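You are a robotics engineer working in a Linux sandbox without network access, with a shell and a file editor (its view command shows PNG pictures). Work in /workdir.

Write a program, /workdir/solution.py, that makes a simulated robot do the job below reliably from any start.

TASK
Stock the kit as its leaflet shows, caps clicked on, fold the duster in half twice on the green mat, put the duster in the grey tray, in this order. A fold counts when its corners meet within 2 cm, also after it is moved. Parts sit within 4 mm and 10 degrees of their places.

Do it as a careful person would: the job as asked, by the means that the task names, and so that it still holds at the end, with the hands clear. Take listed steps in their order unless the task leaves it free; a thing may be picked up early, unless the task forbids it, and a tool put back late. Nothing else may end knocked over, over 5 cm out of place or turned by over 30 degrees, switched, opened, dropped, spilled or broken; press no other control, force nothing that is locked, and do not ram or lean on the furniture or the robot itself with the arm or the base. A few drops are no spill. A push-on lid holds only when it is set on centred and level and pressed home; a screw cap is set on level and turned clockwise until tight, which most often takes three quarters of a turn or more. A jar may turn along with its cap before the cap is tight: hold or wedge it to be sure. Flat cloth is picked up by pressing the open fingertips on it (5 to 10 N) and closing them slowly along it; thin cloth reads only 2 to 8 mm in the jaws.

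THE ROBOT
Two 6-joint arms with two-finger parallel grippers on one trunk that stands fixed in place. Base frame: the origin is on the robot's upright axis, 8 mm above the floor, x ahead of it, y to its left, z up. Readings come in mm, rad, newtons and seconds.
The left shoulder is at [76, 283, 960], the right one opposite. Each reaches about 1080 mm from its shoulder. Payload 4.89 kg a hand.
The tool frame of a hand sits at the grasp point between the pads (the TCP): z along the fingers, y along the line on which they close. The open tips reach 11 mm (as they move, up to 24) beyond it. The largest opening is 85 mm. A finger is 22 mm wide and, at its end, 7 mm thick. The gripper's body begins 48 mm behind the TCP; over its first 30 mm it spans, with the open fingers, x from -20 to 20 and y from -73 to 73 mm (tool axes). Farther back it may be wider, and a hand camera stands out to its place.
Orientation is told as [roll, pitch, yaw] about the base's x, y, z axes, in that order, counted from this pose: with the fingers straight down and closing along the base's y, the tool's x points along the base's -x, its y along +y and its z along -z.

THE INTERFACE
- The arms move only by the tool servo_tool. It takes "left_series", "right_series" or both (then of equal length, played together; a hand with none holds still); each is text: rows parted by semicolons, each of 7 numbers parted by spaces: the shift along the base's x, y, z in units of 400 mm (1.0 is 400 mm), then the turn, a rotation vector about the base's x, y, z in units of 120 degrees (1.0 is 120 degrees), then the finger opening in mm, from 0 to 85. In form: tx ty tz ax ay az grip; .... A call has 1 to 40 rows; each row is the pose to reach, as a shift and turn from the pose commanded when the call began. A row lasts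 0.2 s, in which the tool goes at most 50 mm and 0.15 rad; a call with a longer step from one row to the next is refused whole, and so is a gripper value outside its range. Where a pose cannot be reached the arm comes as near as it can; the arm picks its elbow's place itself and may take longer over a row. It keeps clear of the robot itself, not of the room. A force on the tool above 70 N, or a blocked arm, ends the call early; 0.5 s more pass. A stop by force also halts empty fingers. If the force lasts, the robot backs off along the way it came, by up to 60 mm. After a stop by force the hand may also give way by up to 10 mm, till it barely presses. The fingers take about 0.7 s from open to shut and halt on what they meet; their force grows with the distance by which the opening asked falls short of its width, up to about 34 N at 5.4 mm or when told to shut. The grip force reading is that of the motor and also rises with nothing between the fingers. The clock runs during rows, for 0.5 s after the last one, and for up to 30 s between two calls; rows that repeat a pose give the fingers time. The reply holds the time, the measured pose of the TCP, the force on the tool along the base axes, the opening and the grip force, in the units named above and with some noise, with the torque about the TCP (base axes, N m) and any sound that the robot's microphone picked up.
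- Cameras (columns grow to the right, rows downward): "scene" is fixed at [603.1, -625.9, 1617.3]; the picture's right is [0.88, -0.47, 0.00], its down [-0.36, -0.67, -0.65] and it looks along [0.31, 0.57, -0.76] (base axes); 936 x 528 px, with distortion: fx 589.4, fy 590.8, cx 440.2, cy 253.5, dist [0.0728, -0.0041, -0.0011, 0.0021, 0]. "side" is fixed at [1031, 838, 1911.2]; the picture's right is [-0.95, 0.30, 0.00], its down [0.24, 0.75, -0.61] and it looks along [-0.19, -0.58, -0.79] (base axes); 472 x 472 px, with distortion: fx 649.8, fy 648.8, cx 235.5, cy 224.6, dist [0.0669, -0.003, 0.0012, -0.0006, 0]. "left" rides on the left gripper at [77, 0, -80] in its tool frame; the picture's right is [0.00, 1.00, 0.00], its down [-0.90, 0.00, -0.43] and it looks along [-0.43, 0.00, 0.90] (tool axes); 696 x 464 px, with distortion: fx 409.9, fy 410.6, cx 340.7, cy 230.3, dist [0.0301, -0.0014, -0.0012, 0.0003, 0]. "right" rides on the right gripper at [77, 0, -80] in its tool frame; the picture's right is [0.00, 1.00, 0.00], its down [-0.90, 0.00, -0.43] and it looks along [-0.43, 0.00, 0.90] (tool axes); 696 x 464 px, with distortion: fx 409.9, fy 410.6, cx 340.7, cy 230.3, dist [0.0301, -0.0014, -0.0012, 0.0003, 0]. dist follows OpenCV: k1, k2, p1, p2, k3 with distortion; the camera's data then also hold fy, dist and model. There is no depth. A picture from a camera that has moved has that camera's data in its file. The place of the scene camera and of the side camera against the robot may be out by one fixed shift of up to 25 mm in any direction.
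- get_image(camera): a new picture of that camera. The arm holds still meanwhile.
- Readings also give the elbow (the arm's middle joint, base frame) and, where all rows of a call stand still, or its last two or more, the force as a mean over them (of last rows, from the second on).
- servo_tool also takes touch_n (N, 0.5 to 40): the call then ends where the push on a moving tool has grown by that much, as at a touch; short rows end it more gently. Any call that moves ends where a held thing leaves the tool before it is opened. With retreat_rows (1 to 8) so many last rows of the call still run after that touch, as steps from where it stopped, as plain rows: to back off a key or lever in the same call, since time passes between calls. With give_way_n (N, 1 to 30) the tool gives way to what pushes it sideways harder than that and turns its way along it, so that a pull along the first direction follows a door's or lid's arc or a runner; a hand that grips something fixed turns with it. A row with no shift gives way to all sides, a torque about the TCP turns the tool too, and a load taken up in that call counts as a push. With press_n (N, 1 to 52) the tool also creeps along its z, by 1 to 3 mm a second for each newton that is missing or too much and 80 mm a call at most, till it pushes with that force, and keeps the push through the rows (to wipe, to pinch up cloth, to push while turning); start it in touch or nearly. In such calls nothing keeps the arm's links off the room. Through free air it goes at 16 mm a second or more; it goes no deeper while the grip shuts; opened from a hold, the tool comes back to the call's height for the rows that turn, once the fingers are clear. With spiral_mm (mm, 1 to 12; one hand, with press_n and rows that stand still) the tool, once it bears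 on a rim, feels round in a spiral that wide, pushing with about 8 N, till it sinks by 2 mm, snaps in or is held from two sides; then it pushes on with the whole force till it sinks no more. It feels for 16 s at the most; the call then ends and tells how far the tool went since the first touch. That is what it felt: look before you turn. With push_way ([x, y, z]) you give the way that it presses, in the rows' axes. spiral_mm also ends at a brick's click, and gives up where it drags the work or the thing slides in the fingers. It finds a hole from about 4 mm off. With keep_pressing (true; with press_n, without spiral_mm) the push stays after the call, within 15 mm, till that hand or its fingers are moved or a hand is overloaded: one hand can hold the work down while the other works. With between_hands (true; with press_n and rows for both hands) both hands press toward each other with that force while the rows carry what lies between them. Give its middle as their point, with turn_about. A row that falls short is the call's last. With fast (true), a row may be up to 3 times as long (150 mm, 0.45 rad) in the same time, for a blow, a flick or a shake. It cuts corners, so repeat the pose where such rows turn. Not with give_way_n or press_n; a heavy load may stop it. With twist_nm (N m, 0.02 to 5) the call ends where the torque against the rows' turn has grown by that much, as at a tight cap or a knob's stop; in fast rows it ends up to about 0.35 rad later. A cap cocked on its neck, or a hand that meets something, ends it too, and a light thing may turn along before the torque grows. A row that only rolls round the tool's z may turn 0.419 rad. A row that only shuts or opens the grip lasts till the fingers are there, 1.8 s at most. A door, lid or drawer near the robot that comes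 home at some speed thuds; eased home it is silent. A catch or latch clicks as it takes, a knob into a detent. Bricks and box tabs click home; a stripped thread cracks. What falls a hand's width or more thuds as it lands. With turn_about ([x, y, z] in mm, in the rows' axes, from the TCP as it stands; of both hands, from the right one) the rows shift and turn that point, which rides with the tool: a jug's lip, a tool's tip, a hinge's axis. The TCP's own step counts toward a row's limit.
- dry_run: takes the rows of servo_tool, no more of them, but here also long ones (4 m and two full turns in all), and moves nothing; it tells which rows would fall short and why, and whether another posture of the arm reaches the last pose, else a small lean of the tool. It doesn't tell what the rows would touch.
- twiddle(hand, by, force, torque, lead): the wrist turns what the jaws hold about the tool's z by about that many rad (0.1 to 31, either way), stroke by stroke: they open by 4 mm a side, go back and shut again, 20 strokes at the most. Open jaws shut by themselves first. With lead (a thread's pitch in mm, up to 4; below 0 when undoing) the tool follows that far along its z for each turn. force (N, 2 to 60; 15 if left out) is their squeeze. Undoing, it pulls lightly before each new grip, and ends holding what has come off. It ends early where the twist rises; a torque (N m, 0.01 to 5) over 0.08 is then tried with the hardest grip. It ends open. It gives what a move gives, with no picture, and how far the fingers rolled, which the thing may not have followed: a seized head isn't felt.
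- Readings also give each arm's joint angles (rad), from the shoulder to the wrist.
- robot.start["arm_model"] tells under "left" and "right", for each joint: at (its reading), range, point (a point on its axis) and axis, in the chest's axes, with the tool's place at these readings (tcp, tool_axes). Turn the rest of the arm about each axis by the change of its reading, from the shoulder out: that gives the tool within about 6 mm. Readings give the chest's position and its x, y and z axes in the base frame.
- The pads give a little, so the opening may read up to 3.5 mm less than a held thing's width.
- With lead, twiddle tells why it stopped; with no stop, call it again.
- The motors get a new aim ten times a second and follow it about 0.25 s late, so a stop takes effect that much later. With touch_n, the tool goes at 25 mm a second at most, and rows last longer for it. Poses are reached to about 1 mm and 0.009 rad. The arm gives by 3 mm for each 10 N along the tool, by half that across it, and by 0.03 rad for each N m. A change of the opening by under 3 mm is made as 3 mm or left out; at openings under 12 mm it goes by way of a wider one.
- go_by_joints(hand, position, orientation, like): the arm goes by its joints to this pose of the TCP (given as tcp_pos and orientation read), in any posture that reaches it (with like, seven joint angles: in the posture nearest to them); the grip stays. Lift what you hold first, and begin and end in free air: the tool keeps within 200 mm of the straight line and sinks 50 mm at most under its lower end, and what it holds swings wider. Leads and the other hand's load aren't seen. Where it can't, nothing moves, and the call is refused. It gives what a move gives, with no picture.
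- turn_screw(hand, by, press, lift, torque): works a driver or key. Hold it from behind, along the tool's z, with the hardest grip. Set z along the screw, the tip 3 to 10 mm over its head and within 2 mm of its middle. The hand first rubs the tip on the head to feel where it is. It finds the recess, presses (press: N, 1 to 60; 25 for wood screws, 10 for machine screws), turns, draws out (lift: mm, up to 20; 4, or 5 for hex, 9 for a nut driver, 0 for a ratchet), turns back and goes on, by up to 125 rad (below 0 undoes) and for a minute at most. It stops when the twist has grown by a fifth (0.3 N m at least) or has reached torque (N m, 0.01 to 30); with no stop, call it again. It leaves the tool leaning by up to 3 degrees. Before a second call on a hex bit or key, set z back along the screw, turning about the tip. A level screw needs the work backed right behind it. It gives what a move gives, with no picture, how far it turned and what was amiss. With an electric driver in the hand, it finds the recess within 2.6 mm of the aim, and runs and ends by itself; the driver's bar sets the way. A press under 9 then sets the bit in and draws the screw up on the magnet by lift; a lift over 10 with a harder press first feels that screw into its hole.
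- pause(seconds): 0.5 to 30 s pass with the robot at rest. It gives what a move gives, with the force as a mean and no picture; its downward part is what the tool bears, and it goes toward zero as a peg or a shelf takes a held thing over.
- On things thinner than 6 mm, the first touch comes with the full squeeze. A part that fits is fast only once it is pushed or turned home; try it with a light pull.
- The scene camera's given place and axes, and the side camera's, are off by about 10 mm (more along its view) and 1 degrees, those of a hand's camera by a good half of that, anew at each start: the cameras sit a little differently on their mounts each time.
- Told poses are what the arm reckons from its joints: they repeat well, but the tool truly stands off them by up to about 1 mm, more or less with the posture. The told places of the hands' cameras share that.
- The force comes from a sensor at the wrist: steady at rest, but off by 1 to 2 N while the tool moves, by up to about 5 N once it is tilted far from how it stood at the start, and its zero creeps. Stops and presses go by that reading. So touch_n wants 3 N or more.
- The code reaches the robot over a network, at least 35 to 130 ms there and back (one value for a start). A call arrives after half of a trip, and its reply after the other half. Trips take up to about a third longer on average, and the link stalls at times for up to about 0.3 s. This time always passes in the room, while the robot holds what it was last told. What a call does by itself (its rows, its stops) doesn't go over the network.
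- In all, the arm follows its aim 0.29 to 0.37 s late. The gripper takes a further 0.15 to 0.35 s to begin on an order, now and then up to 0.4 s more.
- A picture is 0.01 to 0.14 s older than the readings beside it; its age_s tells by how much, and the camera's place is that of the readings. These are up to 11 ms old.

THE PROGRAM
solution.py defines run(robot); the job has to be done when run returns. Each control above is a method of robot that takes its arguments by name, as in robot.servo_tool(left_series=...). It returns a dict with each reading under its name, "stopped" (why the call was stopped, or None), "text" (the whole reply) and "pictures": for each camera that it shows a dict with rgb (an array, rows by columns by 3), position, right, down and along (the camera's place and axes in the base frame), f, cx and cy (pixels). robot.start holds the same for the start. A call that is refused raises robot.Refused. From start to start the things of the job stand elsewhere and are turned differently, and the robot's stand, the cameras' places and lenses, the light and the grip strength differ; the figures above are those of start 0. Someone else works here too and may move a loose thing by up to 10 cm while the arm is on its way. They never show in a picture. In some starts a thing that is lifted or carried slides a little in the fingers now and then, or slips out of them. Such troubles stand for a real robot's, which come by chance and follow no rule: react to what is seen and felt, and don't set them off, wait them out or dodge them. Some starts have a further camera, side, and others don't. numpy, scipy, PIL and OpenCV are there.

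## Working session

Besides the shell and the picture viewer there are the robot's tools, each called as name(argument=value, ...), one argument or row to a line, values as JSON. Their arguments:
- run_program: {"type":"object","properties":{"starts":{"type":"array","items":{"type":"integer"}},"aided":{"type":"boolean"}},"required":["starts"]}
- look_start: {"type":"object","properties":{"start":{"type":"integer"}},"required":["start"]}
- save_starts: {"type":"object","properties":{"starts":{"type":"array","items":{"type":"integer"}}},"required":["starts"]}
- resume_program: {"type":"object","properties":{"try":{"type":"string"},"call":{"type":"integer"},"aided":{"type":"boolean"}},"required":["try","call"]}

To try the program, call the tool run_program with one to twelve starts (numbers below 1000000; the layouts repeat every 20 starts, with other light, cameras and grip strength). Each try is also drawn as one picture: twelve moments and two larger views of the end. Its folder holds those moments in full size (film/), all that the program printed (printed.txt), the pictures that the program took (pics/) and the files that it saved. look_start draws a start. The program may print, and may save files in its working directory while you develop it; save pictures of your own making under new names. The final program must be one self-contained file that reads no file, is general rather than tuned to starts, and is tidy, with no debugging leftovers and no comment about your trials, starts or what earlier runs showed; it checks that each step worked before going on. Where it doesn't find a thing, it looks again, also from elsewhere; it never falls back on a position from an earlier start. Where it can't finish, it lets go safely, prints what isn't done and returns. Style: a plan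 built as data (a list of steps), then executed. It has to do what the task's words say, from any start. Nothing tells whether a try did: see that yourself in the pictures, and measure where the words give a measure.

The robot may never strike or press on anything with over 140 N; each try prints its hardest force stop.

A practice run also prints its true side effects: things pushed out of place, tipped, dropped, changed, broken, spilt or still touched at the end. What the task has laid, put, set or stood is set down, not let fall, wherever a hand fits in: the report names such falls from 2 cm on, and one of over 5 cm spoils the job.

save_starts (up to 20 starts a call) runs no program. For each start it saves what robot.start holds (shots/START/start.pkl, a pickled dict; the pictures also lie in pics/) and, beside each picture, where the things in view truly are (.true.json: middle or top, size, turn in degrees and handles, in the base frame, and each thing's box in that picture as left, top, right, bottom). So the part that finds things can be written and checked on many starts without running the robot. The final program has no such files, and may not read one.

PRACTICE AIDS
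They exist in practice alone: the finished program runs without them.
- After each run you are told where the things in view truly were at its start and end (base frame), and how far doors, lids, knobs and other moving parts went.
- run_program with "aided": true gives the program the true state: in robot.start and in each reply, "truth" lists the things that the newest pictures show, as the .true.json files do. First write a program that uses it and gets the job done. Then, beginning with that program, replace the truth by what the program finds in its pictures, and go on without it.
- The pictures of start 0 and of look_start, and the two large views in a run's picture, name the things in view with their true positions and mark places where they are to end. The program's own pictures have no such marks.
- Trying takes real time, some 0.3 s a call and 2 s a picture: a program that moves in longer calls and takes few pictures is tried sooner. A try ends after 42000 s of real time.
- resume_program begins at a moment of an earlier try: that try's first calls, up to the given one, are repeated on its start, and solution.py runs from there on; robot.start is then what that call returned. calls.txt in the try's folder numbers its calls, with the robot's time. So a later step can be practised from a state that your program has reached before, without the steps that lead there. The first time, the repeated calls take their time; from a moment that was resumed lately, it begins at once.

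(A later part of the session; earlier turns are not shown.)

```bash
cd /workdir && cat src/20_vision.py src/30_kit.py src/40_parts.py
```

```text
# ---------------------------------------------------------------------------------- pictures

# Boxes of hue, saturation and value, in pictures scaled so that the kit is a middle grey.
ANY = (-360, 360)
COLOURS = {
    "white": [((-10, 70), (0.05, 0.2), (0.35, 9)), (ANY, (0, 0.2), (0.72, 9))],
    "teal": [((125, 195), (0.17, 1), (0.08, 9))],
    "purple": [((250, 310), (0.15, 1), (0.08, 9)), ((-50, -10), (0.1, 0.3), (0.08, 9))],
    "red": [((-8, 11), (0.6, 1), (0.15, 9))],
    "yellow": [((39, 56), (0.72, 1), (0.25, 9))],
    "black": [(ANY, (0, 0.55), (0, 0.2))],
    "orange": [((11, 25), (0.62, 1), (0.55, 9)), ((11, 23), (0.76, 1), (0.3, 9))],
    "blue": [((208, 240), (0.3, 1), (0.06, 9))],
    "pink": [((-35, -3), (0.25, 0.72), (0.15, 9))],
    "green": [((115, 165), (0.18, 1), (0.08, 9))],
    "table": [((28, 46), (0.2, 0.43), (0.22, 9))],
}


def sample(image, pixels):
    """Image values at pixel places of any shape; NaN outside the image."""
    flat = np.clip(pixels.reshape(-1, 2), -9, 9999).astype(np.float32)
    rows = np.resize(flat, (len(flat) // 1024 + 1, 1024, 2))
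    values = cv2.remap(image, rows, None, cv2.INTER_LINEAR, borderValue=(np.nan,) * 3)
    return values.reshape(-1, *image.shape[2:])[:len(flat)].reshape(pixels.shape[:-1] + image.shape[2:])


class Shot:
    """A picture with its camera, corrected for the mount's error and the colour cast."""

    def __init__(self, picture, trim=np.zeros(6), gain=1.0):
        axes = np.column_stack([picture["right"], picture["down"], picture["along"]])
        told = Pose(np.array(picture["position"], float), Rotation.from_matrix(axes).as_matrix())
        self.pose = told.nudged(trim)
        self.rgb = (picture["rgb"] * gain / 255).astype(np.float32)
        self.focus = np.array([picture["f"], picture.get("fy", picture["f"])])
        self.centre = np.array([picture["cx"], picture["cy"]])
        self.lens = picture.get("dist", [0] * 5)
        self.hidden = np.zeros(self.rgb.shape[:2], bool)
        self.masks = {}

    def pixels(self, local):
        """Where points given in the camera's own frame appear."""
        flat = np.clip(local[..., :2] / np.maximum(local[..., 2:], 1e-3), -2, 2)
        x, y = flat[..., 0], flat[..., 1]
        k1, k2, p1, p2, k3 = self.lens
        r = x * x + y * y
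        bulge = 1 + r * (k1 + r * (k2 + r * k3)) + 2 * (p1 * y + p2 * x)
        return np.stack([x * bulge + p2 * r, y * bulge + p1 * r], -1) * self.focus + self.centre

    def project(self, points):
        return self.pixels(self.pose.inverse(points))

    def at(self, image, points):
        return sample(image, self.project(points))

    def mask(self, colour):
        """1 where the picture has that colour, 0 where it has not, NaN where it is hidden."""
        if colour not in self.masks:
            mask = self.darkness() if colour == "dark" else self.coloured(COLOURS[colour])
            self.masks[colour] = np.where(self.hidden, np.nan, mask)
        return self.masks[colour]

    def darkness(self):
        """High where the picture is much darker than its surroundings."""
        grey = cv2.GaussianBlur(self.rgb.mean(2), (0, 0), 1) + 0.01
        return np.clip(1.6 * (1 - grey / cv2.dilate(grey, np.ones((21, 21)))), 0, 1)

    def coloured(self, boxes):
        hsv = cv2.cvtColor(cv2.GaussianBlur(self.rgb, (0, 0), 0.8), cv2.COLOR_RGB2HSV)
        hsv[..., 0] = (hsv[..., 0] + 50) % 360 - 50
        mask = np.any([cv2.inRange(hsv, *np.array(box, float).T) for box in boxes], 0)
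        return cv2.GaussianBlur(mask.astype(np.float32), (0, 0), 0.8)

    def cover(self, points):
        """The pixels that a convex body covers, and a narrow border."""
        hull = cv2.convexHull(self.project(points).round().astype(np.int32))
        covered = cv2.fillConvexPoly(np.zeros(self.hidden.shape, np.uint8), hull, 1)
        return cv2.polylines(covered, [hull], True, 1, 3) > 0


def match_outline(rgb, mask, corners, reach):
    """Seeks the edge of a masked region across the convex outline of some pixels.

    Gives weights that mix the corners into outline points, the outline's normals there,
    the edge found along each normal, and which points of the outline were in view.
    """
    hull = cv2.convexHull(corners.astype(np.float32), returnPoints=False).ravel()
    sides = corners[np.roll(hull, -1)] - corners[hull]
    marks = np.r_[0, np.cumsum(norm(sides, axis=1))]
    spots = np.interp((np.arange(80) + 0.5) / 80 * marks[-1], marks, np.arange(len(marks)))
    side = np.minimum(spots.astype(int), len(hull) - 1)
    share, pick = (spots - side)[:, None], np.eye(len(corners))
    mix = pick[hull[side]] * (1 - share) + pick[np.roll(hull, -1)[side]] * share
    normals = unit(sides[side][:, ::-1] * [1, -1])
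    offsets = np.arange(-reach - 2.5, reach + 2.6, 0.5)
    lines = (mix @ corners)[:, None] + offsets[:, None] * normals[:, None]
    strips = lines + np.array([-1, 0, 1])[:, None, None, None] * unit(sides[side])[:, None]
    colour, inside = sample(rgb, strips).mean(0), sample(mask, strips).mean(0)
    drop = np.nan_to_num(inside[:, :-10] - inside[:, 10:])
    slope = np.nan_to_num(norm(colour[:, 3:-7] - colour[:, 7:-3], axis=-1))
    best, each = np.argmax(slope * np.clip(drop, 0, 0.5), 1), np.arange(len(mix))
    near = np.abs(offsets[5:-5] - offsets[5 + best, None]) <= 1.5
    peak = near * np.maximum(slope - 0.6 * slope[each, best, None], 0) + 1e-9
    found = mix @ corners + normals * (peak @ offsets[5:-5] / peak.sum(1))[:, None]
    good = (drop[each, best] > 0.3) & (slope[each, best] > 0.25 * np.percentile(slope[each, best], 80))
    return mix[good], normals[good], found[good], np.isfinite(inside.sum(1)) | good


def fit_outlines(model, images, spread, reaches=(8, 4, 2), start=None, weights=None):
    """Finds the numbers for which the outlines that model(numbers) gives lie on edges.

    images holds a picture and a mask for each outline, spread the likely size of each number.
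    Gives the numbers and, for each outline, the share of it that met an edge.
    """
    numbers = np.zeros(len(spread)) if start is None else start

    def gaps(trial):
        return [np.sum((mix @ corners - found) * normals, 1)
                for corners, (mix, normals, found, _) in zip(model(trial), matches)]

    def cost(trial):
        gap = np.concatenate(gaps(trial)) / (0.25 * reach)
        return np.r_[weight * np.sign(gap) * np.sqrt(np.log1p(gap ** 2)), trial / spread]

    for reach in reaches:
        matches = [match_outline(*image, corners, reach)
                   for image, corners in zip(images, model(numbers))]
        weight = np.repeat(weights or [1] * len(images), [len(match[0]) for match in matches])
        numbers = least_squares(cost, numbers, x_scale=spread, ftol=1e-4, method="lm").x
    return numbers, np.array([np.sum(np.abs(gap) < 1.2) / max(match[3].sum(), 30)
                              for gap, match in zip(gaps(numbers), matches)])


# ----------------------------------------------------------------------------------- the kit

SOCKET_Y = np.array([94.0, 48, 6, -28, -60, -96])
SOCKET_RADIUS = np.array([17.0, 17, 13, 8, 8, 10])
ROW = np.array([150.0, 0, 39.5])
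SOCKET_FLOOR, TRAY_FLOOR = 8, 4
RIMS = np.array([ROW + Y * y + lathe([(0, radius)], 64) for y, radius in zip(SOCKET_Y, SOCKET_RADIUS)])
PADS = np.array([[[6.5, y, 10.3], [-6.5, y, 10.3], [-9.7, y, 9], [-11, y, 5.8], [-11, y, -10],
                  [4, y, -10]] for y in (-42.6, 42.6)])
SEARCH_HEIGHT = 770
CALIBRATION_VIEWS = {"left": [(330, 0.3, 0, 1.2), (330, 0.3, 0, -1.2), (230, 0.5, 0, 0)],
                     "right": [(400, 0.7, 0, 0.8), (400, 0.7, 0, -0.8), (300, 0.7, 0, 0)]}


def spot_kit(shot):
    """The kit's rough frame, from its row of six dark holes, or None."""
    xs, ys, cell = np.arange(250, 1350, 1.5), np.arange(-800, 900, 1.5), 1.5
    grey = shot.at(shot.rgb.mean(2), lattice(xs, ys, [SEARCH_HEIGHT])).reshape(len(xs), -1)
    grey = cv2.GaussianBlur(np.nan_to_num(grey), (0, 0), 0.8)
    dark = grey < 0.62 * cv2.morphologyEx(grey, cv2.MORPH_CLOSE, np.ones((27, 27)))
    _, _, stats, centres = cv2.connectedComponentsWithStats(dark.astype(np.uint8))
    radii = np.sqrt(stats[:, 4] / np.pi) * cell
    round_ones = (radii > 4) & (radii < 26) & (stats[:, 2:4].max(1) * cell < 2.7 * radii)
    holes, radii = centres[round_ones, ::-1] * cell + [xs[0], ys[0]], radii[round_ones]
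    for first, last in permutations(holes, 2):
        along = (first - last) / np.ptp(SOCKET_Y)
        scale = norm(along)
        if not 0.7 < scale < 1.4:
            continue
        middle = first - along * SOCKET_Y[0]
        gaps = norm(middle + SOCKET_Y[:, None, None] * along - holes, axis=2)
        sizes = radii[gaps.argmin(1)] / scale
        if gaps.min(1).max() < 3 and np.abs(sizes - SOCKET_RADIUS).max() < 2.5:
            centre = shot.pose.p + (np.r_[middle, SEARCH_HEIGHT] - shot.pose.p) / scale
            axes = turn(Z * (bearing(along) - np.pi / 2))
            return Pose(centre - axes @ ROW, axes)
    return None


def search_kit(rig):
    """Looks for the kit in the first pictures, then from above all over the table."""
    def shots():
        yield from (Shot(picture) for picture in rig.robot.start["pictures"].values())
        for x, y in product((820, 650, 1000), (200, 450, -50)):
            rig.go("left", rig.view_pose("left", np.array([x, y, SEARCH_HEIGHT]), 430, 0.5))
            yield rig.look("left")

    for rough in filter(None, map(spot_kit, shots())):
        rig.go("left", rig.view_pose("left", rough(ROW), 380, 0.45))
        kit = spot_kit(rig.look("left"))
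        if kit:
            return kit
    raise Setback("the kit is not to be seen")


def rough_mount(fingers, mount):
    """The shift of a hand's camera that brings the open pads onto their outline in a picture."""
    edges = np.linspace(PADS[:, [0, 3]], PADS[:, [1, 4]], 8)
    outward = 1.5 * np.array([Z, -X])
    shifts = lattice(np.arange(-20, 21), np.arange(-20, 21), np.arange(-24, 25, 2))
    grey = np.log(cv2.GaussianBlur(fingers.rgb.mean(2), (0, 0), 1.5) + 0.03)
    outer, inner = (sample(grey, fingers.pixels(mount.inverse(spots.reshape(-1, 3)) - shifts[:, None]))
                    for spots in (edges + outward, edges - outward))
    return shifts[np.argmax(np.nan_to_num(np.minimum(outer - inner, 0.6)).mean(1))]


def calibrate(rig, hand, kit):
    """Finds how a camera sits on its hand, and its colour cast, from the fingers and the sockets."""
    rig.trim[hand], rig.gain[hand] = np.zeros(6), np.ones(3)
    shots = []
    for view in CALIBRATION_VIEWS[hand]:
        rig.go(hand, rig.view_pose(hand, kit(ROW), *view))
        shots.append(rig.look(hand))
    fingers, mount = Shot(rig.robot.start["pictures"][hand]), rig.mount[hand]
    fingers.rgb = np.mean([shot.rgb for shot in (fingers, *shots)], 0)
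    shift = rough_mount(fingers, mount)
    kit = next((spot + shot.pose.R @ shift for shot in shots[::-1] if (spot := spot_kit(shot))), kit)

    def kit_at(numbers):
        return kit.nudged(np.r_[numbers[6:9], 0, 0, numbers[9]])

    def appearances(numbers, points):
        return [shot.pixels(shot.pose.nudged(numbers[:6]).inverse(kit_at(numbers)(points)))
                for shot in shots]

    def model(numbers):
        pads = fingers.pixels(mount.nudged(numbers[:6]).inverse(PADS))
        return [*pads, *np.concatenate(appearances(numbers, RIMS))]

    images = [(fingers.rgb, fingers.darkness())] * len(PADS)
    for shot in shots:
        images += [(shot.rgb, shot.darkness())] * len(RIMS)
    numbers, seen = fit_outlines(model, images, [8] * 3 + [10] * 3 + [20] * 4, (10, 6, 3, 2),
                                 np.r_[shift, np.zeros(7)], [10, 10] + [1] * (len(images) - 2))
    if seen[:2].min() < 0.3 or seen[2:].reshape(len(shots), -1).mean(1).min() < 0.4:
        raise Setback(f"the {hand} camera could not be calibrated")
    top = appearances(numbers, ROW + lattice([-24, 24], np.arange(-100, 101, 10), [0]))
    greys = np.vstack([sample(shot.rgb, pixels) for shot, pixels in zip(shots, top)])
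    rig.trim[hand], rig.gain[hand] = numbers[:6], 0.5 / np.nanmedian(greys, 0)
    return kit_at(numbers)


# --------------------------------------------------------------------------------- the parts

@dataclass(frozen=True)
class Kind:
    """A sort of part. Its coloured body and its head are (height, radius) pairs from its foot."""
    name: str
    colour: str
    body: tuple
    head: tuple
    keep_free: float
    sunk: float = 0

    @property
    def radius(self):
        return max(radius for _, radius in self.body)

    @property
    def barrel(self):
        return max(height for height, radius in self.body if radius > 0.8 * self.radius)

    @property
    def length(self):
        return (self.body + self.head)[-1][0]


HOLDER_FLOOR = 6
NECK = ((68, 6.2), (78, 6.2), (80, 4.1))
BRISTLES = ((88, 5), (104, 5.5))
FLASK = ((0, 15), (1.5, 16), (60, 16), (68, 8))
HANDLE = ((0, 6), (1.5, 7), (75, 7), (78, 6))
WHITE = Kind("white bottle", "white", FLASK, NECK, 38)
TEAL = Kind("teal bottle", "teal", FLASK, NECK, 38)
TUBE = Kind("swab tube", "purple", ((0, 11), (1.5, 12), (60, 12), (68, 7.7)), NECK, 38)
SOFT = Kind("red brush", "red", HANDLE, BRISTLES, 50, 22)
BRASS = Kind("yellow brush", "yellow", HANDLE, BRISTLES, 50, 22)
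PEN = Kind("pen", "black", ((0, 8), (1.5, 9), (78, 9)), ((86, 5.5), (98, 1)), 50, 22)
CAP = Kind("bottle cap", "orange", ((0, 10.5), (1, 11), (16, 11), (18, 9.5)), (), 1.5)
PEN_CAP = Kind("pen cap", "blue", ((0, 9), (21, 9), (25, 7.3)), (), -1)
SOCKETS = [Kind("socket", "dark", ((0, radius),), (), 0) for radius in SOCKET_RADIUS]


@dataclass(eq=False)
class Part:
    """A part whose pose has its origin at the foot and z toward the head."""
    kind: Kind
    pose: Pose

    @property
    def upright(self):
        return self.pose.axis[2] > 0.95

    @property
    def middle(self):
        return self.pose(Z * self.kind.barrel / 2)

    def reversed(self):
        return Part(self.kind, self.pose.turned(np.pi * self.pose.R[:, 0], self.middle))

    def body(self, sunk):
        """What shows of the body when it stands that deep in a hole, with the gap round it."""
        mouth = [(sunk, self.kind.radius + 1)] if sunk else []
        return self.pose(lathe(mouth + [ring for ring in self.kind.body if ring[0] >= sunk], 48))

    def solid(self):
        return self.pose(lathe(self.kind.body + self.kind.head))


def floor_at(kit, points):
    """The height of what a thing would rest on there: table, tray or socket block."""
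    x, y, _ = np.moveaxis(kit.inverse(points), -1, 0)
    block = ROW[2] * (np.abs(x - ROW[0]) < 33)
    return kit.p[2] + (np.abs(y) < 120) * np.where(np.abs(x) < 118, TRAY_FLOOR, block)


def likeness(shots, kind, feet, axis, sunk):
    """For trial places of a part, how well its colour fills its outline and ends there."""
    spots = [(share, angle) for share in (0, 0.25, 0.5, 0.75, 1) for angle in (0, np.pi)]
    spots += [(0, -np.pi * k / 4) for k in (1, 2, 3)]
    spots += [] if kind.head else [(1, np.pi * k / 4) for k in (1, 2, 3)]
    shares, angles = np.array(spots).T[..., None, None]
    spine = feet + axis * (sunk + shares * (kind.barrel - sunk))
    contrasts = []
    for shot in shots:
        sight = unit(spine[4] - shot.pose.p)
        across = unit(np.cross(axis, sight))
        across, along = across * np.cos(angles), np.cross(sight, across) * np.sin(angles)
        rim = spine + kind.radius * (across + along * np.abs(sight @ axis)[:, None])
        mask, outward = shot.mask(kind.colour), 2.5 * (across + along)
        rays, top = rim + outward - shot.pose.p, spine[8] - shot.pose.p
        slope = rays @ axis + 1e-9
        behind_top = norm(rays * (top @ axis / slope)[..., None] - top, axis=-1) < kind.radius + 1
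        contrast = shot.at(mask, rim - outward) - shot.at(mask, rim + outward)
        contrasts.append(np.where(behind_top, np.nan, contrast))
    contrasts = np.vstack(contrasts)
    return np.nansum(contrasts, 0) / (np.isfinite(contrasts).sum(0) + 0.7 * len(spots))


def body_images(shots, part):
    """Each picture with the mask of a part's body, less what its own head may cover."""
    head = part.pose(lathe([(part.kind.body[-1][0], 5), *part.kind.head]))
    return [(shot.rgb, np.where(shot.cover(head) & bool(part.kind.head), np.nan,
                                shot.mask(part.kind.colour))) for shot in shots]


def refine(shots, part, sunk, spread, reaches=(8, 4, 2)):
    """The part moved onto its outline in the pictures, and the share of the outline that fits."""
    solids, images = [part.pose.inverse(part.body(sunk))], body_images(shots, part)
    if part.kind.head is NECK:
        solids.append(lathe(NECK))
        images += [(shot.rgb, shot.mask("white")) for shot in shots]

    def pose_at(numbers):
        return part.pose.turned(numbers[3:] / 1000, part.middle) + numbers[:3]

    numbers, seen = fit_outlines(
        lambda numbers: [shot.project(pose_at(numbers)(solid)) for solid in solids for shot in shots],
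        images, spread, reaches)
    return Part(part.kind, pose_at(numbers)), seen[:len(shots)].max()


STANDING = np.array([5, 5, 1e-3, 1e-3, 1e-3, 1e-3])
HELD = np.array([3, 3, 0.3, 60, 60, 1e-3])
LYING = np.array([5, 5, 0.3, 20, 20, 200])


def sharpen(shots, part):
    """Refines the pose of a loose part."""
    if abs(part.pose.axis[2]) > 0.95:
        return refine(shots, part, part.kind.sunk, STANDING)
    return refine(shots, part, 0, LYING)


def spot_parts(shots, kit, kind, count, area):
    """Up to count loose parts of a kind at the given spots, standing or lying, likeliest first."""
    ground = area * LEVEL + Z * floor_at(kit, area)[:, None]
    half = kind.barrel / 2
    stances = [(Z * (half + HOLDER_FLOOR * bool(kind.sunk)), [Z], kind.sunk),
               (Z * kind.radius, toward(np.arange(0, np.pi, 3 / (half + kind.radius))), 0)]
    trials = []
    for rise, directions, sunk in stances:
        hits = np.array([shot.at(shot.mask(kind.colour), ground + rise) for shot in shots])
        middles = (ground + rise)[np.nansum(hits, 0) > 0.45 * np.isfinite(hits).sum(0) + 0.3]
        for axis in directions if len(middles) else []:
            feet, axes = middles - axis * half, np.tile(axis, (len(middles), 1))
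            trials.append(np.c_[likeness(shots, kind, feet, axis, sunk), feet, axes, middles])
    trials, found = np.vstack(trials or [np.zeros((0, 10))]), []
    while len(found) < count + 3 and trials[:, 0].max(initial=0) > 0.22:
        score, *best = trials[trials[:, 0].argmax()]
        foot, axis, middle = np.reshape(best, (3, 3))
        trials = trials[norm(trials[:, 7:] - middle, axis=1) > 1.8 * kind.radius]
        part, seen = sharpen(shots, Part(kind, Pose(foot, turn(swing(Z, axis)))))
        found.append((score * seen * (1.3 if part.upright else 1), part))
    return [part for merit, part in sorted(found, key=lambda item: -item[0])[:count] if merit > 0.2]
```

```bash
cd /workdir && cat src/50_plan.py src/60_bench.py
```

```text
# ------------------------------------------------------------------------ obstacles and grasps

# The play between a part and the open fingers, and how far off their middle it may lie.
APPROACHES = [(12, 0), (6, 0), (6, -3), (6, 3)]
LEAVE_PLAY = 4


def hand_points(opening):
    """Points all over the hand and its camera, in the tool's frame."""
    housings = [((-56, -30), (-18, 18), (-122, -85)), ((62, 102), (-22, 22), (-120, -82)),
                ((38, 62), (-10, 10), (-130, -108))]
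    points = [lathe([(-height, 38) for height in range(104, 243, 12)], 24)]
    for index, box in enumerate(finger_boxes(opening) + housings):
        spacing = 4 if index < 4 else 9
        grid = lattice(*(np.linspace(a, b, 2 + int(abs(b - a) / spacing)) for a, b in box))
        points.append(grid[((grid == grid.min(0)) | (grid == grid.max(0))).any(1)])
    return np.vstack(points)


WRIST_SHELL = lathe([(-62, 0), (-57, 25), (-44, 44), (-25, 57), (0, 62)], 16)


def arm_points(hand, pose, local):
    """The hand's points at a pose, with the undersides of the wrist joints."""
    points = pose(local) - 8 * Z * (local[:, 2:] < -30)
    return np.vstack([points, *(joint + WRIST_SHELL for joint in wrist(hand, pose)[0])])


def disc(radius):
    return cv2.getStructuringElement(cv2.MORPH_ELLIPSE, (2 * radius + 1,) * 2)


def opened(mask, radius):
    """The mask without its pieces narrower than a disc."""
    return cv2.morphologyEx(mask.astype(np.uint8), cv2.MORPH_OPEN, disc(radius)) > 0


class Relief:
    """Heights over the table, in cells of 1 mm laid out along the kit's axes."""
    XS, YS = np.arange(-300, 520), np.arange(-300, 620)

    def __init__(self, frame, heights=None):
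        self.frame = frame
        self.heights = np.zeros((len(self.XS), len(self.YS)), np.uint8) if heights is None else heights

    def cells(self, points):
        cells = (self.frame.inverse(points)[:, :2] - [self.XS[0], self.YS[0]]).round()
        return np.clip(cells, 0, np.subtract(self.heights.shape, 1)).astype(np.int32)

    def footprint(self, points):
        hull = cv2.convexHull(np.ascontiguousarray(self.cells(points)[:, ::-1]))
        return cv2.fillConvexPoly(np.zeros_like(self.heights), hull, 1)

    def add(self, points):
        height = np.uint8(np.clip(points[:, 2].max() - self.frame.p[2], 0, 255))
        self.heights = np.maximum(self.heights, self.footprint(points) * height)

    def widened(self, margin):
        return Relief(self.frame, cv2.dilate(self.heights, disc(margin)))

    def depth(self, points):
        """How deep the deepest of the points lies; below zero where all are clear."""
        return np.max(self.heights[tuple(self.cells(points).T)] + self.frame.p[2] - points[:, 2])


def known_relief(kit, parts):
    """The kit and the given parts."""
    relief = Relief(kit)
    for box in (((118, 182), (-120, 120), [ROW[2]]), ((-118, -109), (-120, 120), [27]),
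                ((109, 118), (-120, 120), [27]), ((-118, 118), (112, 120), [27]),
                ((-118, 118), (-120, -112), [27])):
        relief.add(kit(lattice(*box)))
    for part in parts:
        profile = part.kind.body + part.kind.head
        for piece in zip(profile) if part.upright else [profile]:
            relief.add(part.pose(lathe(piece)))
    return relief


def clutter_relief(shots, kit, parts):
    """Other things, from where no picture shows bare table: low, large, or the leaning leaflet."""
    relief = Relief(kit)
    ground = kit(lattice(relief.XS[::2], relief.YS[::2], [0])).reshape(len(relief.XS) // 2, -1, 3)

    def views(*colours):
        return np.array([shot.at(sum(map(shot.mask, colours)), ground) for shot in shots])

    bare = views("table", "green", "pink")
    covered = np.isfinite(bare).any(0) & ~np.any([opened(view > 0.5, 1) for view in bare], 0)
    covered &= np.cumsum(np.any([opened(view > 0.9, 4) for view in bare], 0), 0) > 0
    for own in (kit(lattice([-125, 205], [-128, 126], [0])), *(part.solid() for part in parts)):
        covered &= relief.footprint(own)[::2, ::2] == 0
    low = opened(covered, 4)
    large = opened(~opened(~low, 8), 20)
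    paper = large & (np.cumsum(large & opened((views("white") > 0.5).any(0), 3), 0) > 0)
    heights = np.maximum(low * 32, np.where(paper, 4 * np.cumsum(large, 0), 110 * large))
    heights = np.pad(np.minimum(heights, 255)[1:-1, 1:-1], 1).astype(np.uint8)
    relief = Relief(kit, heights.repeat(2, 0).repeat(2, 1))
    held = [part.pose.p for part in parts if part.kind.sunk and part.upright
            and floor_at(kit, part.pose.p) == kit.p[2]]
    if len(held) > 1:
        block = lattice([-26, 26], [-23, 23], [24]) @ turn(Z * bearing(held[0] - held[-1])).T
        relief.add(np.vstack([foot + block for foot in held]))
    return relief


class Room:
    """What the left arm has to keep clear of."""

    def __init__(self, kit, parts, clutter):
        known = known_relief(kit, parts)
        self.layers = [(known.widened(margin), price)
                       for margin, price in ((0, np.inf), (2, 6), (4, 4), (8, 3), (15, 1))]
        self.layers += [(clutter.widened(margin), price) for margin, price in ((2, 15), (15, 3))]

    def price(self, pose, local):
        points = arm_points("left", pose, local)
        return sum(price for relief, price in self.layers if relief.depth(points) > 0)

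    def lift_needed(self, points):
        return max(relief.depth(points) for relief, _ in self.layers) + 15


@dataclass
class Grasp:
    """A part's pose in the tool's frame, and the tool's poses where it takes and leaves it."""
    price: float = np.inf
    opening: float = OPEN
    hold: Pose = None
    take: Pose = None
    leave: Pose = None


def tool_axes(axis, pitched):
    """The tool's axes that close level across a part, held at that pitch, and point down enough."""
    if abs(axis[2]) > 0.95:
        closing = unit(np.cross(axis, toward(np.radians(np.arange(0, 360, 6)))))
    else:
        closing = unit(np.cross(axis, [Z, -Z]))
    axes = np.stack([np.cross(closing, axis), closing, 0 * closing + axis], -1) @ pitched.T
    return axes[axes[:, 2, 2] < -0.5]


def hold_pose(kind, pitched, ups, higher):
    """Where a part sits in the fingers, so that their tips clear what it rests on at both ends."""
    tip, axis = tip_reach(2 * kind.radius), pitched[:, 2]
    corners = np.array([[-11, 0, tip], [11, 0, tip]])
    centre, along = Z * (tip - 10), kind.barrel / 2
    for up in sorted(ups, key=lambda up: abs(up @ axis)):
        above = np.max((centre - corners) @ up)
        if abs(up @ axis) < 0.95:
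            centre = centre - up * max(0, above - kind.radius + 1.5)
        else:
            along = kind.keep_free + higher + above if up @ axis > 0 else kind.length - 1.5 - above
    return Pose(centre - axis * along, pitched)


def cheapest(room, axes, foot, hold, local, bound):
    """Of the tool poses with those axes that have the part at foot, the best one and its price."""
    poses = Pose(foot - axes @ hold.p, axes)
    _, stretch, roll = wrist("left", poses)
    stretch = np.maximum(stretch, wrist("left", poses + Z * 70)[1] - 8)
    prices = 6 * np.arccos(np.minimum(-axes[:, 2, 2], 1)) ** 2 + 0.5 * np.abs(roll)
    prices += np.maximum(stretch - 770, 0) / 35
    cramped = wrist("left", poses + -75 * poses.axis)[1] < MIN_STRETCH
    prices[cramped | (stretch > MAX_STRETCH) | (np.abs(roll) > MAX_ROLL)] = np.inf
    best = np.inf, None
    for index in np.argsort(prices):
        if prices[index] >= min(best[0], bound):
            break
        pose = Pose(poses.p[index], axes[index])
        price = prices[index] + room.price(pose, local)
        best = (price, pose) if price < best[0] else best
    return best


def plan_grasp(room, part, goal, room_at_goal):
    """The grasp with the most room and least lean that brings a part to the goal."""
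    best, width = Grasp(), 2 * part.kind.radius
    narrow = hand_points(width + LEAVE_PLAY)
    for higher, (play, aside) in product((0, 5, 10) if part.kind.head else (0,), APPROACHES):
        wide, surcharge = hand_points(width + play), (higher + 12 - play) / 3 + 2 * abs(aside)
        for pitch in sorted(np.radians(np.arange(-180, 180, 5)), key=abs):
            pitched = turn(Y * (np.pi - pitch))
            takes, leaves = tool_axes(part.pose.axis, pitched), tool_axes(goal.axis, pitched)
            if not (len(takes) and len(leaves)):
                continue
            hold = hold_pose(part.kind, pitched, [takes[0, 2], leaves[0, 2]], higher)
            bound = best.price - surcharge
            first, take = cheapest(room, takes, part.pose.p, hold + Y * aside, wide, bound)
            if first < bound:
                second, leave = cheapest(room_at_goal, leaves, goal.p, hold, narrow, bound - first)
                if first + second < bound:
                    best = Grasp(first + second + surcharge, width + play, hold, take, leave)
    return best


# ---------------------------------------------------------------------------------- stocking

STOCK = {WHITE: 1, TEAL: 1, TUBE: 1, SOFT: 1, BRASS: 1, PEN: 1, CAP: 3, PEN_CAP: 1}
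CAP_SEAT = {CAP: 68, PEN_CAP: 78}
SURVEY_VIEWS = [(200, 100, 0.35, -0.5), (200, 330, 0.35, 0.5), (20, 330, 0.35, 1.0),
                (-150, 300, 0.25, 0.6), (-150, 100, 0.3, -0.6), (20, 120, 0.35, -0.8)]
FURTHER_VIEWS = [(-100, -150, 0.4, -0.5), (180, -150, 0.5, 0.0)]
NEAR_SHIFTS = lattice(np.arange(-15, 16, 1.5), np.arange(-15, 16, 1.5), np.arange(-45, 46, 15))
FAR_SHIFTS = lattice(np.arange(-120, 121, 4), np.arange(-120, 121, 4), np.arange(-400, 401, 50))
REGRASP_PRICE = 4
FAIR_FIT = 0.33


def bore_shade(shot, cap):
    """How bright the middle of a cap's foot is against its rim; NaN where that is not in view."""
    middle, rim = cap.pose(lathe([(0, 1), (0, 3)])), cap.pose(lathe([(0, cap.kind.radius - 2)]))
    facing = unit(cap.pose.p - shot.pose.p) @ cap.pose.axis
    if facing > 0.3 and shot.at(shot.mask(cap.kind.colour), rim).mean() > 0.7:
        return np.median(shot.at(shot.rgb.max(2), middle)) / np.median(shot.at(shot.rgb.max(2), rim))
    return np.nan


def head_contrast(shot, part):
    """How much the place of a lying part's head stands out from what is beside it."""
    spine = part.pose(Z * np.linspace(part.kind.body[-1][0] + 3, part.kind.length - 3, 8)[:, None])
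    beside = 11 * unit(np.cross(part.pose.axis, part.middle - shot.pose.p))
    left, middle, right = (shot.at(shot.rgb, spine + side * beside) for side in (-1, 0, 1))
    return np.nansum(np.minimum(norm(middle - left, axis=1), norm(middle - right, axis=1)))


class Bench:
    """The kit and its parts as last seen, and the left hand's work on them."""

    def __init__(self, rig, kit):
        self.rig, self.kit = rig, kit
        self.loose, self.clutter = [], Relief(kit)
        self.stacks = [[] for _ in SOCKET_Y]
        self.held = self.taken_at = None

    def seat(self, kind, index):
        foot = [ROW[0], SOCKET_Y[index], SOCKET_FLOOR + CAP_SEAT.get(kind, 0)]
        return Part(kind, Pose(self.kit(foot), self.kit.R))

    def fitted(self, but=None):
        return [self.seat(kind, index) for index, stack in enumerate(self.stacks) if index != but
                for kind in stack]

    def room(self, but_part=None, but_socket=None):
        parts = [part for part in self.loose if part is not but_part] + self.fitted(but_socket)
        return Room(self.kit, parts, self.clutter)

    def lift_needed(self, room, pose):
        local = hand_points(self.rig.opening["left"])
        local = np.vstack([local, self.held.solid()]) if self.held else local
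        return room.lift_needed(arm_points("left", pose, local))

    def travel(self, goal):
        """Rises as far as the way calls for, crosses over and comes down to the goal."""
        now, room = self.rig.pose("left"), self.room()
        level = max(pose.p[2] + self.lift_needed(room, pose)
                    for pose in trace({"left": [now, goal]}, 15)["left"])
        above = [pose + Z * (level - pose.p[2]) for pose in (now, goal) if level > pose.p[2] + 1]
        self.rig.go("left", *(in_range("left", pose) for pose in above), goal, step=35)

    def look_from(self, pose):
        self.travel(in_range("left", pose + Z * max(self.lift_needed(self.room(), pose), 0)))
        shot = self.rig.look("left")
        if self.held:
            shot.hidden |= shot.cover(self.rig.pose("left")(self.held.solid()))
        return shot

    def look_at(self, target, distance, tilt, side=0.0):
        return self.look_from(self.rig.view_pose("left", target, distance, tilt, side, side))

    def survey(self):
        """Finds the loose parts and whatever else stands about; looks farther if some are missing."""
        self.rig.opening["left"] = OPEN
        wanted, shots = Counter(STOCK) - Counter(part.kind for part in self.fitted()), []
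        for views, rightmost in ((SURVEY_VIEWS, -150), (FURTHER_VIEWS, -290)):
            shots += [self.look_at(self.kit([x, y, 20]), 380, *view) for x, y, *view in views]
            for shot, part in product(shots, self.fitted()):
                shot.hidden |= shot.cover(part.solid())
            area = self.kit(lattice(np.arange(-220, 400, 2), np.arange(rightmost, 470, 2), [0]))
            self.loose = [part for kind, count in wanted.items()
                          for part in spot_parts(shots, self.kit, kind, count, area)]
            self.clutter = clutter_relief(shots, self.kit, self.loose)
            if len(self.loose) == wanted.total():
                break

    def track_kit(self, shot, shifts, index=None):
        """Follows the kit by what its sockets show, one above all; gives how well each fits."""
        row = self.kit + self.kit.R @ ROW
        tops = [self.seat(stack[-1], slot) if stack else Part(SOCKETS[slot], row + row.R @ Y * y)
                for slot, (stack, y) in enumerate(zip(self.stacks, SOCKET_Y))]
        depths = [max(row.p[2] - top.pose.p[2], 0) for top in tops]
        bodies = [row.inverse(top.body(sunk)) for top, sunk in zip(tops, depths)]
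        spins, scores = turn(Z * shifts[:, 2:] / 1000), 0
        for top, sunk in zip(tops, depths):
            feet = row(spins @ row.inverse(top.pose.p) + shifts * LEVEL)
            scores += likeness([shot], top.kind, feet, Z, sunk)

        def row_at(numbers):
            return row.nudged(np.r_[numbers * LEVEL, numbers * Z])

        rough = shifts[scores.argmax()]
        images = [body_images([shot], Part(top.kind, row_at(rough) @ row.inverse @ top.pose))[0]
                  for top in tops]
        numbers, seen = fit_outlines(
            lambda numbers: [shot.project(row_at(numbers)(body)) for body in bodies], images,
            np.ptp(shifts, 0) / 4, (6, 3, 2), rough, [1 + 2 * (slot == index) for slot in range(6)])
        if (np.median(seen) if index is None else seen[index]) > FAIR_FIT:
            self.kit = row_at(numbers) @ row.inverse @ self.kit
        return seen

    def check_socket(self, index, axes):
        """Tells whether a socket looks as it should, from close by and with the tool's axes as given."""
        top = self.kit(ROW + Y * SOCKET_Y[index] + Z * 35 * bool(self.stacks[index]))
        poses = [Pose(top - axes @ [10, aside, 115], axes) for aside in (-40, 40)]
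        return any(self.track_kit(self.look_from(pose), NEAR_SHIFTS, index)[index] > FAIR_FIT
                   for pose in sorted(poses, key=lambda pose: wrist("left", pose)[1]))

    def review(self):
        """Finds the kit afresh, also where it was moved; gives how well each socket fits."""
        for distance, shifts in ((270, NEAR_SHIFTS), (380, FAR_SHIFTS)):
            seen = self.track_kit(self.look_at(self.kit(ROW), distance, 0.5), shifts)
            if np.median(seen) > FAIR_FIT:
                return seen
        raise Setback("the kit is not to be seen")

    def orient(self, part):
        """The part, with its foot at the end where a close look shows it."""
        if part.kind.head and part.upright:
            return part
        if part.kind.head:
            shot = self.look_at(part.middle, 230, 0.2)
            ends = [sharpen([shot], end)[0] for end in (part, part.reversed())]
            return max(ends, key=lambda end: head_contrast(shot, end))
        outward = turn(-Z * bearing(part.middle - SHOULDER["left"]))
        ends = sorted([part, part.reversed()], key=lambda end: (Z - X) @ outward @ end.pose.axis)
        for tilt, end in product((0.25, 0.45) if part.upright else (0.7, 0.45), ends):
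            side = 0 if part.upright else bearing(outward @ end.pose.axis)
            shot = self.look_at(end.pose.p, 200, tilt, side)
            end = sharpen([shot], end)[0]
            if np.isfinite(shade := bore_shade(shot, end)):
                return end if shade < 0.73 else sharpen([shot], end.reversed())[0]
        raise Setback(f"the {part.kind.name} is not where it was")

    def holding(self):
        return self.held and -4 < self.rig.width("left") - 2 * self.held.kind.radius < 2.5

    def take(self, part, grasp):
        """Looks once more from close by, closes on the part and checks that it is in the jaws."""
        rig, name = self.rig, part.kind.name
        if not grasp.hold:
            raise Setback(f"there is no way to grasp the {name}")
        rig.opening["left"] = grasp.opening
        self.travel(grasp.take + -75 * grasp.take.axis)
        seen, fit = sharpen([rig.look("left")], part)
        if fit < FAIR_FIT:
            raise Setback(f"the {name} is not where it was")
        take = seen.pose @ part.pose.inverse @ grasp.take
        if not rig.follow({"left": [take + -60 * take.axis, take]}, touch_n=6):
            rig.settle("left", 0 * Z, take.p)
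        elif norm(rig.pose("left").p - take.p) > 3:
            raise Setback(f"the hand met something on its way to the {name}")
        rig.grip("left", 2 * part.kind.radius - 7)
        self.taken_at = rig.pose("left")
        self.held = Part(part.kind, self.taken_at.inverse @ take @ grasp.hold)
        self.held.pose += -Y * self.held.middle
        if not self.holding():
            raise Setback(f"the {name} is not in the jaws")
        self.loose.remove(part)
        rig.go("left", self.taken_at + Z * 25, step=10)

    def check_hold(self, axes):
        """Sees how the part sits in the fingers; gives the tool's axes that have it upright."""
        shot, hand = self.rig.look("left"), self.rig.pose("left")
        part, fit = refine([shot], Part(self.held.kind, hand @ self.held.pose), 0, HELD, (12, 6, 3, 2))
        if fit > FAIR_FIT:
            self.held.pose = hand.inverse @ part.pose
        return turn(swing(axes @ self.held.pose.axis, Z)) @ axes

    def lower(self, axes, foot, depth):
        """Lines the held part up depth above its place and lets it down till it touches."""
        rig, point = self.rig, self.held.pose.p
        entry = Pose(foot - axes @ point + Z * (depth + 5), axes)
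        self.travel(entry + Z * 18)
        if not rig.follow({"left": [entry]}, touch_n=4):
            rig.settle("left", point, entry(point))
            if not rig.shift("left", -Z * (depth + 12), touch_n=4):
                raise Setback(f"the {self.held.kind.name} found nothing to rest on")
        if not self.holding():
            raise Setback(f"the {self.held.kind.name} has slipped out")

    def height_over(self, place):
        return self.rig.pose("left")(self.held.pose.p)[2] - place[2]

    def release(self):
        self.rig.relax("left")
        self.rig.grip("left", max(2 * self.held.kind.radius, self.rig.width("left")) + LEAVE_PLAY)
        self.held = None
        self.rig.shift("left", -55 * self.rig.pose("left").axis, step=20)

    def route(self, part, index):
        """The grasp for a part, and where to lay it in the tray if it is better taken twice."""
        room, goal = self.room(part), (self.seat(part.kind, index).pose, self.room(part, index))
        grasp, stage = plan_grasp(room, part, *goal), None
        best = grasp.price - REGRASP_PRICE
        for axis in toward(np.arange(8) * np.pi / 4) if best > 8 and not part.upright else []:
            foot = self.kit([-30, 0, TRAY_FLOOR + part.kind.radius]) - axis * part.kind.length / 2
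            laid = Part(part.kind, Pose(foot, turn(swing(Z, axis))))
            first = plan_grasp(room, part, laid.pose, room)
            if (price := first.price + plan_grasp(room, laid, *goal).price) < best:
                best, grasp, stage = price, first, laid
        return grasp, stage

    def fetch(self, kind, index):
        """Takes a part so that it can go to its seat; gives the tool's axes there."""
        for _ in range(3):
            if kind not in (part.kind for part in self.loose):
                self.survey()
            number = next((n for n, part in enumerate(self.loose) if part.kind is kind), None)
            if number is None:
                raise Setback(f"no {kind.name} is to be seen")
            part = self.loose[number] = self.orient(self.loose[number])
            grasp, stage = self.route(part, index)
            self.take(part, grasp)
            if not stage:
                return grasp.leave.R
            self.lower(grasp.leave.R, stage.pose.p, 2)
            self.release()
            self.loose.insert(0, stage)
        raise Setback(f"the {kind.name} cannot be turned upright")

    def insert(self, kind, index, depth, snug):
        """Brings a part to its seat, which is that deep, and works it down to within snug of it."""
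        rig, axes = self.rig, self.fetch(kind, index)
        for _ in range(3):
            if not self.check_socket(index, axes):
                self.review()
                continue
            foot = self.seat(kind, index).pose.p
            rig.clicked = False
            self.lower(axes, foot, depth)
            if self.height_over(foot) > 4:
                rig.shift("left", -Z * (depth + 6), step=4, touch_n=10)
            for spiral in (7, 9):
                if self.height_over(foot) > snug and not rig.clicked:
                    rig.press("left", 8, spiral_mm=spiral)
            if self.height_over(foot) <= snug or rig.clicked:
                self.release()
                self.stacks[index].append(kind)
                return self.confirm(index, axes)
            if abs(depth - self.height_over(foot)) < 8:
                self.held.pose += self.held.pose.axis * (depth - 1 - self.height_over(foot))
            rig.shift("left", 25 * Z)
            axes = self.check_hold(axes) if kind.head else axes
        raise Setback(f"the {kind.name} does not go into its place")

    def confirm(self, index, axes):
        """Makes sure that the part last put in a socket is there."""
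        if not self.check_socket(index, axes) and self.review()[index] < FAIR_FIT:
            raise Setback(f"the {self.stacks[index].pop().name} is not in its place")

    def press_home(self, index):
        """Presses on a cap with the shut fingertips, harder each time, till it clicks."""
        rig, cap = self.rig, self.seat(self.stacks[index][-1], index)
        above = cap.pose(Z * (cap.kind.length + 15))
        axes = turn(Z * bearing(above - SHOULDER["left"])) @ DOWN
        axes = within_reach("left", Pose(above + Z * tip_reach(0), axes), above).R
        tip = axes @ [np.clip(-100 * axes[2, 0], -6.5, 6.5), 0, tip_reach(0) - 4.5] - 4.5 * Z
        rig.opening["left"] = 0
        self.travel(Pose(above - tip, axes))
        rig.settle("left", tip @ axes, above)
        for force in (24, 40):
            if not rig.clicked:
                rest = (rig.pose("left").p + tip - above)[2] + 35
                rig.shift("left", -Z * rest, step=3, touch_n=force)
        if not rig.clicked:
            rig.press("left", 50)
        rig.shift("left", 30 * Z, step=8)
        self.confirm(index, axes)

    def stand(self, kind, index):
        """Stands a part in its socket."""
        if kind not in self.stacks[index]:
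            self.insert(kind, index, ROW[2] - SOCKET_FLOOR, 14)

    def cap(self, kind, index):
        """Sets a cap on the part in a socket and clicks it on."""
        if kind not in self.stacks[index]:
            self.insert(kind, index, self.stacks[index][0].length - CAP_SEAT[kind], 6.5)
        for _ in range(2):
            if not self.rig.clicked:
                self.press_home(index)
        if not self.rig.clicked:
            raise Setback(f"the {kind.name} has not clicked")

    def let_go(self):
        """Puts back what the hand still holds and draws the hand clear."""
        if self.holding():
            with suppress(Setback):
                self.lower(self.taken_at.R, self.taken_at(self.held.pose.p), self.held.kind.sunk)
        if self.held:
            self.release()
        else:
            self.rig.shift("left", -40 * self.rig.pose("left").axis)

    def recover(self):
        self.let_go()
        self.review()
        self.survey()
```

```bash
cd /workdir && cat dev/b.sh dev/tail_common.py dev/s5.py dev/c_common.py dev/c1.py dev/cs.py dev/tr.py dev/show.sh dev/ed.py; ls; ls tries 2>/dev/null | tail -5
```

```text
#!/bin/bash
cd /workdir; if [ -z "$1" ]; then cat src/*.py > solution.py; else cat src/*.py dev/tail_common.py "${@/#/dev/}" > solution.py; fi; python3 -m py_compile solution.py; wc -l solution.py

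import pickle,time,traceback,functools
np.set_printoptions(precision=2,suppress=True,linewidth=200)
G={'T':[],'n':0,'rec':[]}
def log(*a):
    line=' '.join(str(x) for x in a)
    if G.get('replay'): print(line); return
    with open('log.txt','a') as f: f.write(line+'\n')
def tfind(tr,name): return [t for t in tr if t['name']==name]
TN={'white bottle':'contact cleaner bottle','teal bottle':'screen cleaner bottle','swab tube':'swab tube','red brush':'soft brush','yellow brush':'brass brush','pen':'contact pen','bottle cap':'bottle cap','pen cap':'pen cap'}
def terr(part):
    c=part.pose(Z*part.kind.length/2); L=tfind(G['T'],TN[part.kind.name])
    if not L: return 'no truth'
    t=min(L,key=lambda t:norm(t['centre']-c)); return f"{(c-t['centre']).round(1)} tilt {t['tilt']}/{np.degrees(np.arccos(np.clip(part.pose.axis[2],-1,1))):.0f}"+(f" yaw {t['yaw']}/{np.degrees(bearing(part.pose.axis)):.0f}" if t['tilt']>5 else '')
def brief(r,h='left'):
    extra=[l[:70] for l in r['text'].split('\n') if not l.startswith(('left','right','chest','time_s'))]
    return f"t={r['time_s']} p={r[h+'_tcp_pos']} F={r[h+'_ft_force']} w={r[h+'_gripper_width']} gf={r[h+'_gripper_force']} {extra or ''}"
class Recorder:
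    def __init__(s,robot):
        s.robot=robot; s.start=robot.start; s.Refused=robot.Refused; s.note('start',{},robot.start)
    def note(s,name,kw,r):
        if r.get('truth'): G['T']=r['truth']
        G['rec'].append((name,kw,{**r,'pictures':{c:{k:v for k,v in p.items() if k!='rgb'} for c,p in r.get('pictures',{}).items()}}))
        for l in r.get('text','').split('\n') if name!='start' else []:
            if l.startswith('heard') or (l.startswith('stopped') and 'as much as was asked' not in l) or 'went since' in l: log('     !',G['n'],l[:110])
    def __getattr__(s,name):
        def call(**kw):
            G['n']+=1; r=getattr(s.robot,name)(**kw); s.note(name,kw,r); return r
        return call
    def save(s):
        if not G.get('replay'): pickle.dump(G['rec'],open('rec.pkl','wb'))
def after(owner,name):
    def deco(f):
        old=owner[name] if isinstance(owner,dict) else getattr(owner,name)
        @functools.wraps(old)
        def new(*a,**k):
            r=old(*a,**k); f(r,*a,**k); return r
        owner.__setitem__(name,new) if isinstance(owner,dict) else setattr(owner,name,new)
    return deco
def heldnow(b): return Part(b.held.kind,b.rig.pose('left')@b.held.pose)
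def traytruth(kit):
    L=tfind(G['T'],'grey tray'); return (kit.p+4*Z-L[0]['top'],round(np.degrees(bearing(kit.R[:,0]))-L[0]['yaw']-90,1).item()) if L else ''
@after(globals(),'calibrate')
def _(r,rig,hand,kit): log('cal',hand,r.p,rig.trim[hand],rig.gain[hand],*traytruth(r))
@after(Bench,'survey')
def _(r,b,*a): log('survey',G['n'],len(b.loose),'; '.join(f'{p.kind.name} {terr(p)}' for p in b.loose if 'no' in terr(p) or max(abs(float(v)) for v in terr(p)[1:].split(']')[0].split())>2.5) if G['T'] else [p.kind.name for p in b.loose])
@after(Bench,'take')
def _(r,b,part,g): log(' take',G['n'],part.kind.name,'price',round(g.price,1),'lean',*(round(norm(attitude('left',p)[:2]),2) for p in (g.take,g.leave)),terr(heldnow(b)),b.rig.width('left'),b.rig.reply['left_gripper_force'])
@after(Bench,'track_kit')
def _(r,b,shot,sh,i=None): log('  track',G['n'],i,r,*traytruth(b.kit),terr(b.seat(b.stacks[i][-1],i)) if i is not None and b.stacks[i] else '','held '+terr(heldnow(b)) if b.held else '')
@after(Bench,'check_hold')
def _(r,b,*a): log('  HOLD',G['n'],terr(heldnow(b)))
@after(Bench,'lower')
def _(r,b,axes,foot,*a): log('  lower',G['n'],round(b.height_over(foot),1),terr(heldnow(b)))
@after(globals(),'bore_shade')
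def _(r,shot,cap): log('  bore',G['n'],round(float(r),2),terr(cap))

@after(Rig,'send')
def _(r,rig,*a,**k):
    if k.get('press_n') or k.get('touch_n',0)>6: log('   press',G['n'],k.get('press_n'),k.get('touch_n'),brief(rig.reply)[:80])
def run(robot):
    robot=Recorder(robot)
    try:
        rig=Rig(robot); rig.park('right')
        b=Bench(rig,calibrate(rig,'left',search_kit(rig)))
        for kind,i in ((WHITE,0),(TEAL,1),(TUBE,2),(CAP,0),(CAP,1),(CAP,2),(SOFT,3),(BRASS,4),(PEN,5),(PEN_CAP,5)):
            for k in range(3):
                try: (b.cap if kind in CAP_SEAT else b.stand)(kind,i); break
                except Setback as e:
                    log('SETBACK',G['n'],e,brief(rig.reply)); robot.get_image(camera='scene')
                    b.recover()
        log('DONE')
    except Exception: log('FAIL',traceback.format_exc()[-500:]); rig.look('left'); robot.get_image(camera='scene')
    finally: robot.save()
def dtruth(d):
    L=tfind(G['T'],'duster')
    if not L: return 'no truth'
    t=L[0]; C=d.mat.inverse(np.array(t['own_corners'])); K=d.mat.inverse(np.array(t['corners']))
    D=norm(C[:,None]-C,axis=2); own=d.mat.inverse(d.corners)
    err=[(o-K[norm(K-o,axis=1).argmin()])[:2].round().astype(int).tolist() for o in own]
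    return f"own {C.round().astype(int).tolist()} f1 {D[0,3]:.0f} {D[1,2]:.0f} all {D.max():.0f} top {t['top_z']-d.mat.p[2]:.0f} open {t['lies_open']} sides {sides(d.corners).round().astype(int).tolist()} err {err}".replace(', ',',')
@after(Duster,'find')
def _(r,d): m=tfind(G['T'],'green mat'); log('find',G['n'],(d.mat.p-m[0]['top']).round(1) if m else '',round(d.mat_size),round(d.size),dtruth(d))
@after(Duster,'inspect')
def _(r,d,*a): log('insp',G['n'],dtruth(d))
@after(Duster,'pinch')
def _(r,d,hand,*a): log(' pinch',G['n'],hand,d.rig.width(hand),d.mat.inverse(r.p).round())
@after(Duster,'rub')
def _(r,d,hand,gaps,*a):
    if gaps[-1]==0 and d.rig.width(hand)>6: log('  wad',G['n'],hand,d.rig.width(hand))
@after(globals(),'overlap_gap')
def _(r,*a): log('note p',r)
def run(robot):
    robot=Recorder(robot)
    try:
        rig=Rig(robot); rig.park('right'); kit=search_kit(rig); rig.park('left')
        calibrate(rig,'right',kit); rig.park('right'); kit=calibrate(rig,'left',kit)
        d=Duster(rig,kit); d.find(); d.fold_once(); d.fold_again(kit); d.stow(kit)
        log('DONE')
    except Exception: log('FAIL',G['n'],traceback.format_exc()[-400:],brief(rig.reply),brief(rig.reply,'right')); [robot.get_image(camera=c) for c in ('left','right','scene')]
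    finally: robot.save()
"""cs.py RUN: compact cloth summary"""
import sys,glob,re,numpy as np
for run in sys.argv[1:]:
  for d in sorted(glob.glob(f'/workdir/runs/{run}_*'),key=lambda d:int(d.split('start')[1])):
    out=[d.split('/')[-1].replace('_start',':')]
    for l in open(d+'/log.txt'):
        w=l.split()
        if not w: continue
        if w[0]=='pinch': out.append(w[3])
        elif w[0]=='wad': out.append(f'({w[3]})')
        elif w[0]=='insp' and 'own' in l:
            C=np.array(eval(w[3])); top=w[w.index('top')+1]; al=int(w[w.index('all')+1])
            out.append(f'#{w[1]}[x{C[2,0]},{C[3,0]} d{C[1,0]-C[2,0]},{C[0,0]-C[3,0]} t{top}]' if al>250 else f"#{w[1]}[={al}= x{','.join(map(str,C[1:,0]-C[0,0]))} y{','.join(map(str,C[1:,1]-C[0,1]))} t{top}]")
        elif w[0] in('FAIL','SETBACK','note'): out.append(' '.join(w[:2]) if w[0]=='FAIL' else l[:70].strip())
        elif 'Setback:' in l or 'Error' in l or 'Refused' in l: out.append(l[:90].strip())
    print(*out)
"""tr.py RUN:START:a-b : tips and true corners in the mat frame"""
import sys; from replay import *
S=load('/workdir/solution.py')
def frame(rec):
    m=[t for r in rec for t in r[2].get('truth') or [] if t['name']=='green mat'][0]
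    return S.Pose(np.array(m['top']),S.turn(S.Z*np.radians((m['yaw']+45)%90-45)))
def tips(r,h,M):
    R=S.Rotation.from_euler('xyz',r[h+'_orientation']).as_matrix()@S.DOWN
    return M.inverse(np.array(r[h+'_tcp_pos'])+R[:,2]*S.tip_reach(r[h+'_gripper_width']))
f=lambda v:','.join(f'{x:.0f}' for x in v)
if __name__=='__main__':
  for job in sys.argv[1:]:
    rec=pickle.load(open(rundir(job)+'/rec.pkl','rb')); print(job); M=frame(rec)
    for rng in job.split(':')[2].split(','):
      a,b=(list(map(int,rng.split('-')))*2)[:2]
      for n in range(a,min(b+1,len(rec))):
        name,kw,r=rec[n]
        if name=='get_image' or (name=='pause' and kw['seconds']<1) or kw.get('touch_n'): continue
        t=[t for t in r.get('truth') or [] if t['name']=='duster']
        print(n,name[0],*(f"{h[0]} {f(tips(r,h,M))} w{r[h+'_gripper_width']}" for h in ('left','right') if h+'_series' in kw),'|',*([f(c) for c in M.inverse(t[0]['own_corners'])] if t else ''))
#!/bin/bash
# show.sh RUN [grep pattern]
for d in /workdir/runs/$1*; do echo == $(basename $d); grep -vE '^ +(File|~|\^)|^cal|^find' $d/log.txt | grep -E "${2:-.}" | sed 's/ err .*//' | cut -c1-${3:-200}; done
def sub(f,a,b):
    import glob
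    f=glob.glob(f'/workdir/src/{f}*')[0] if f[0].isdigit() else f
    s=open(f).read(); assert s.count(a)==1,(f,a,s.count(a)); open(f,'w').write(s.replace(a,b))
def cut(f,a,z,b):
    import glob
    f=glob.glob(f'/workdir/src/{f}*')[0] if f[0].isdigit() else f
    s=open(f).read(); assert s.count(a)==1,(f,a,s.count(a)); i=s.index(a); j=s.index(z,i+len(a)) if z else len(s); open(f,'w').write(s[:i]+b+s[j:])
__pycache__
dev
pics
runs
shots
solution.py
src
start0
v
```

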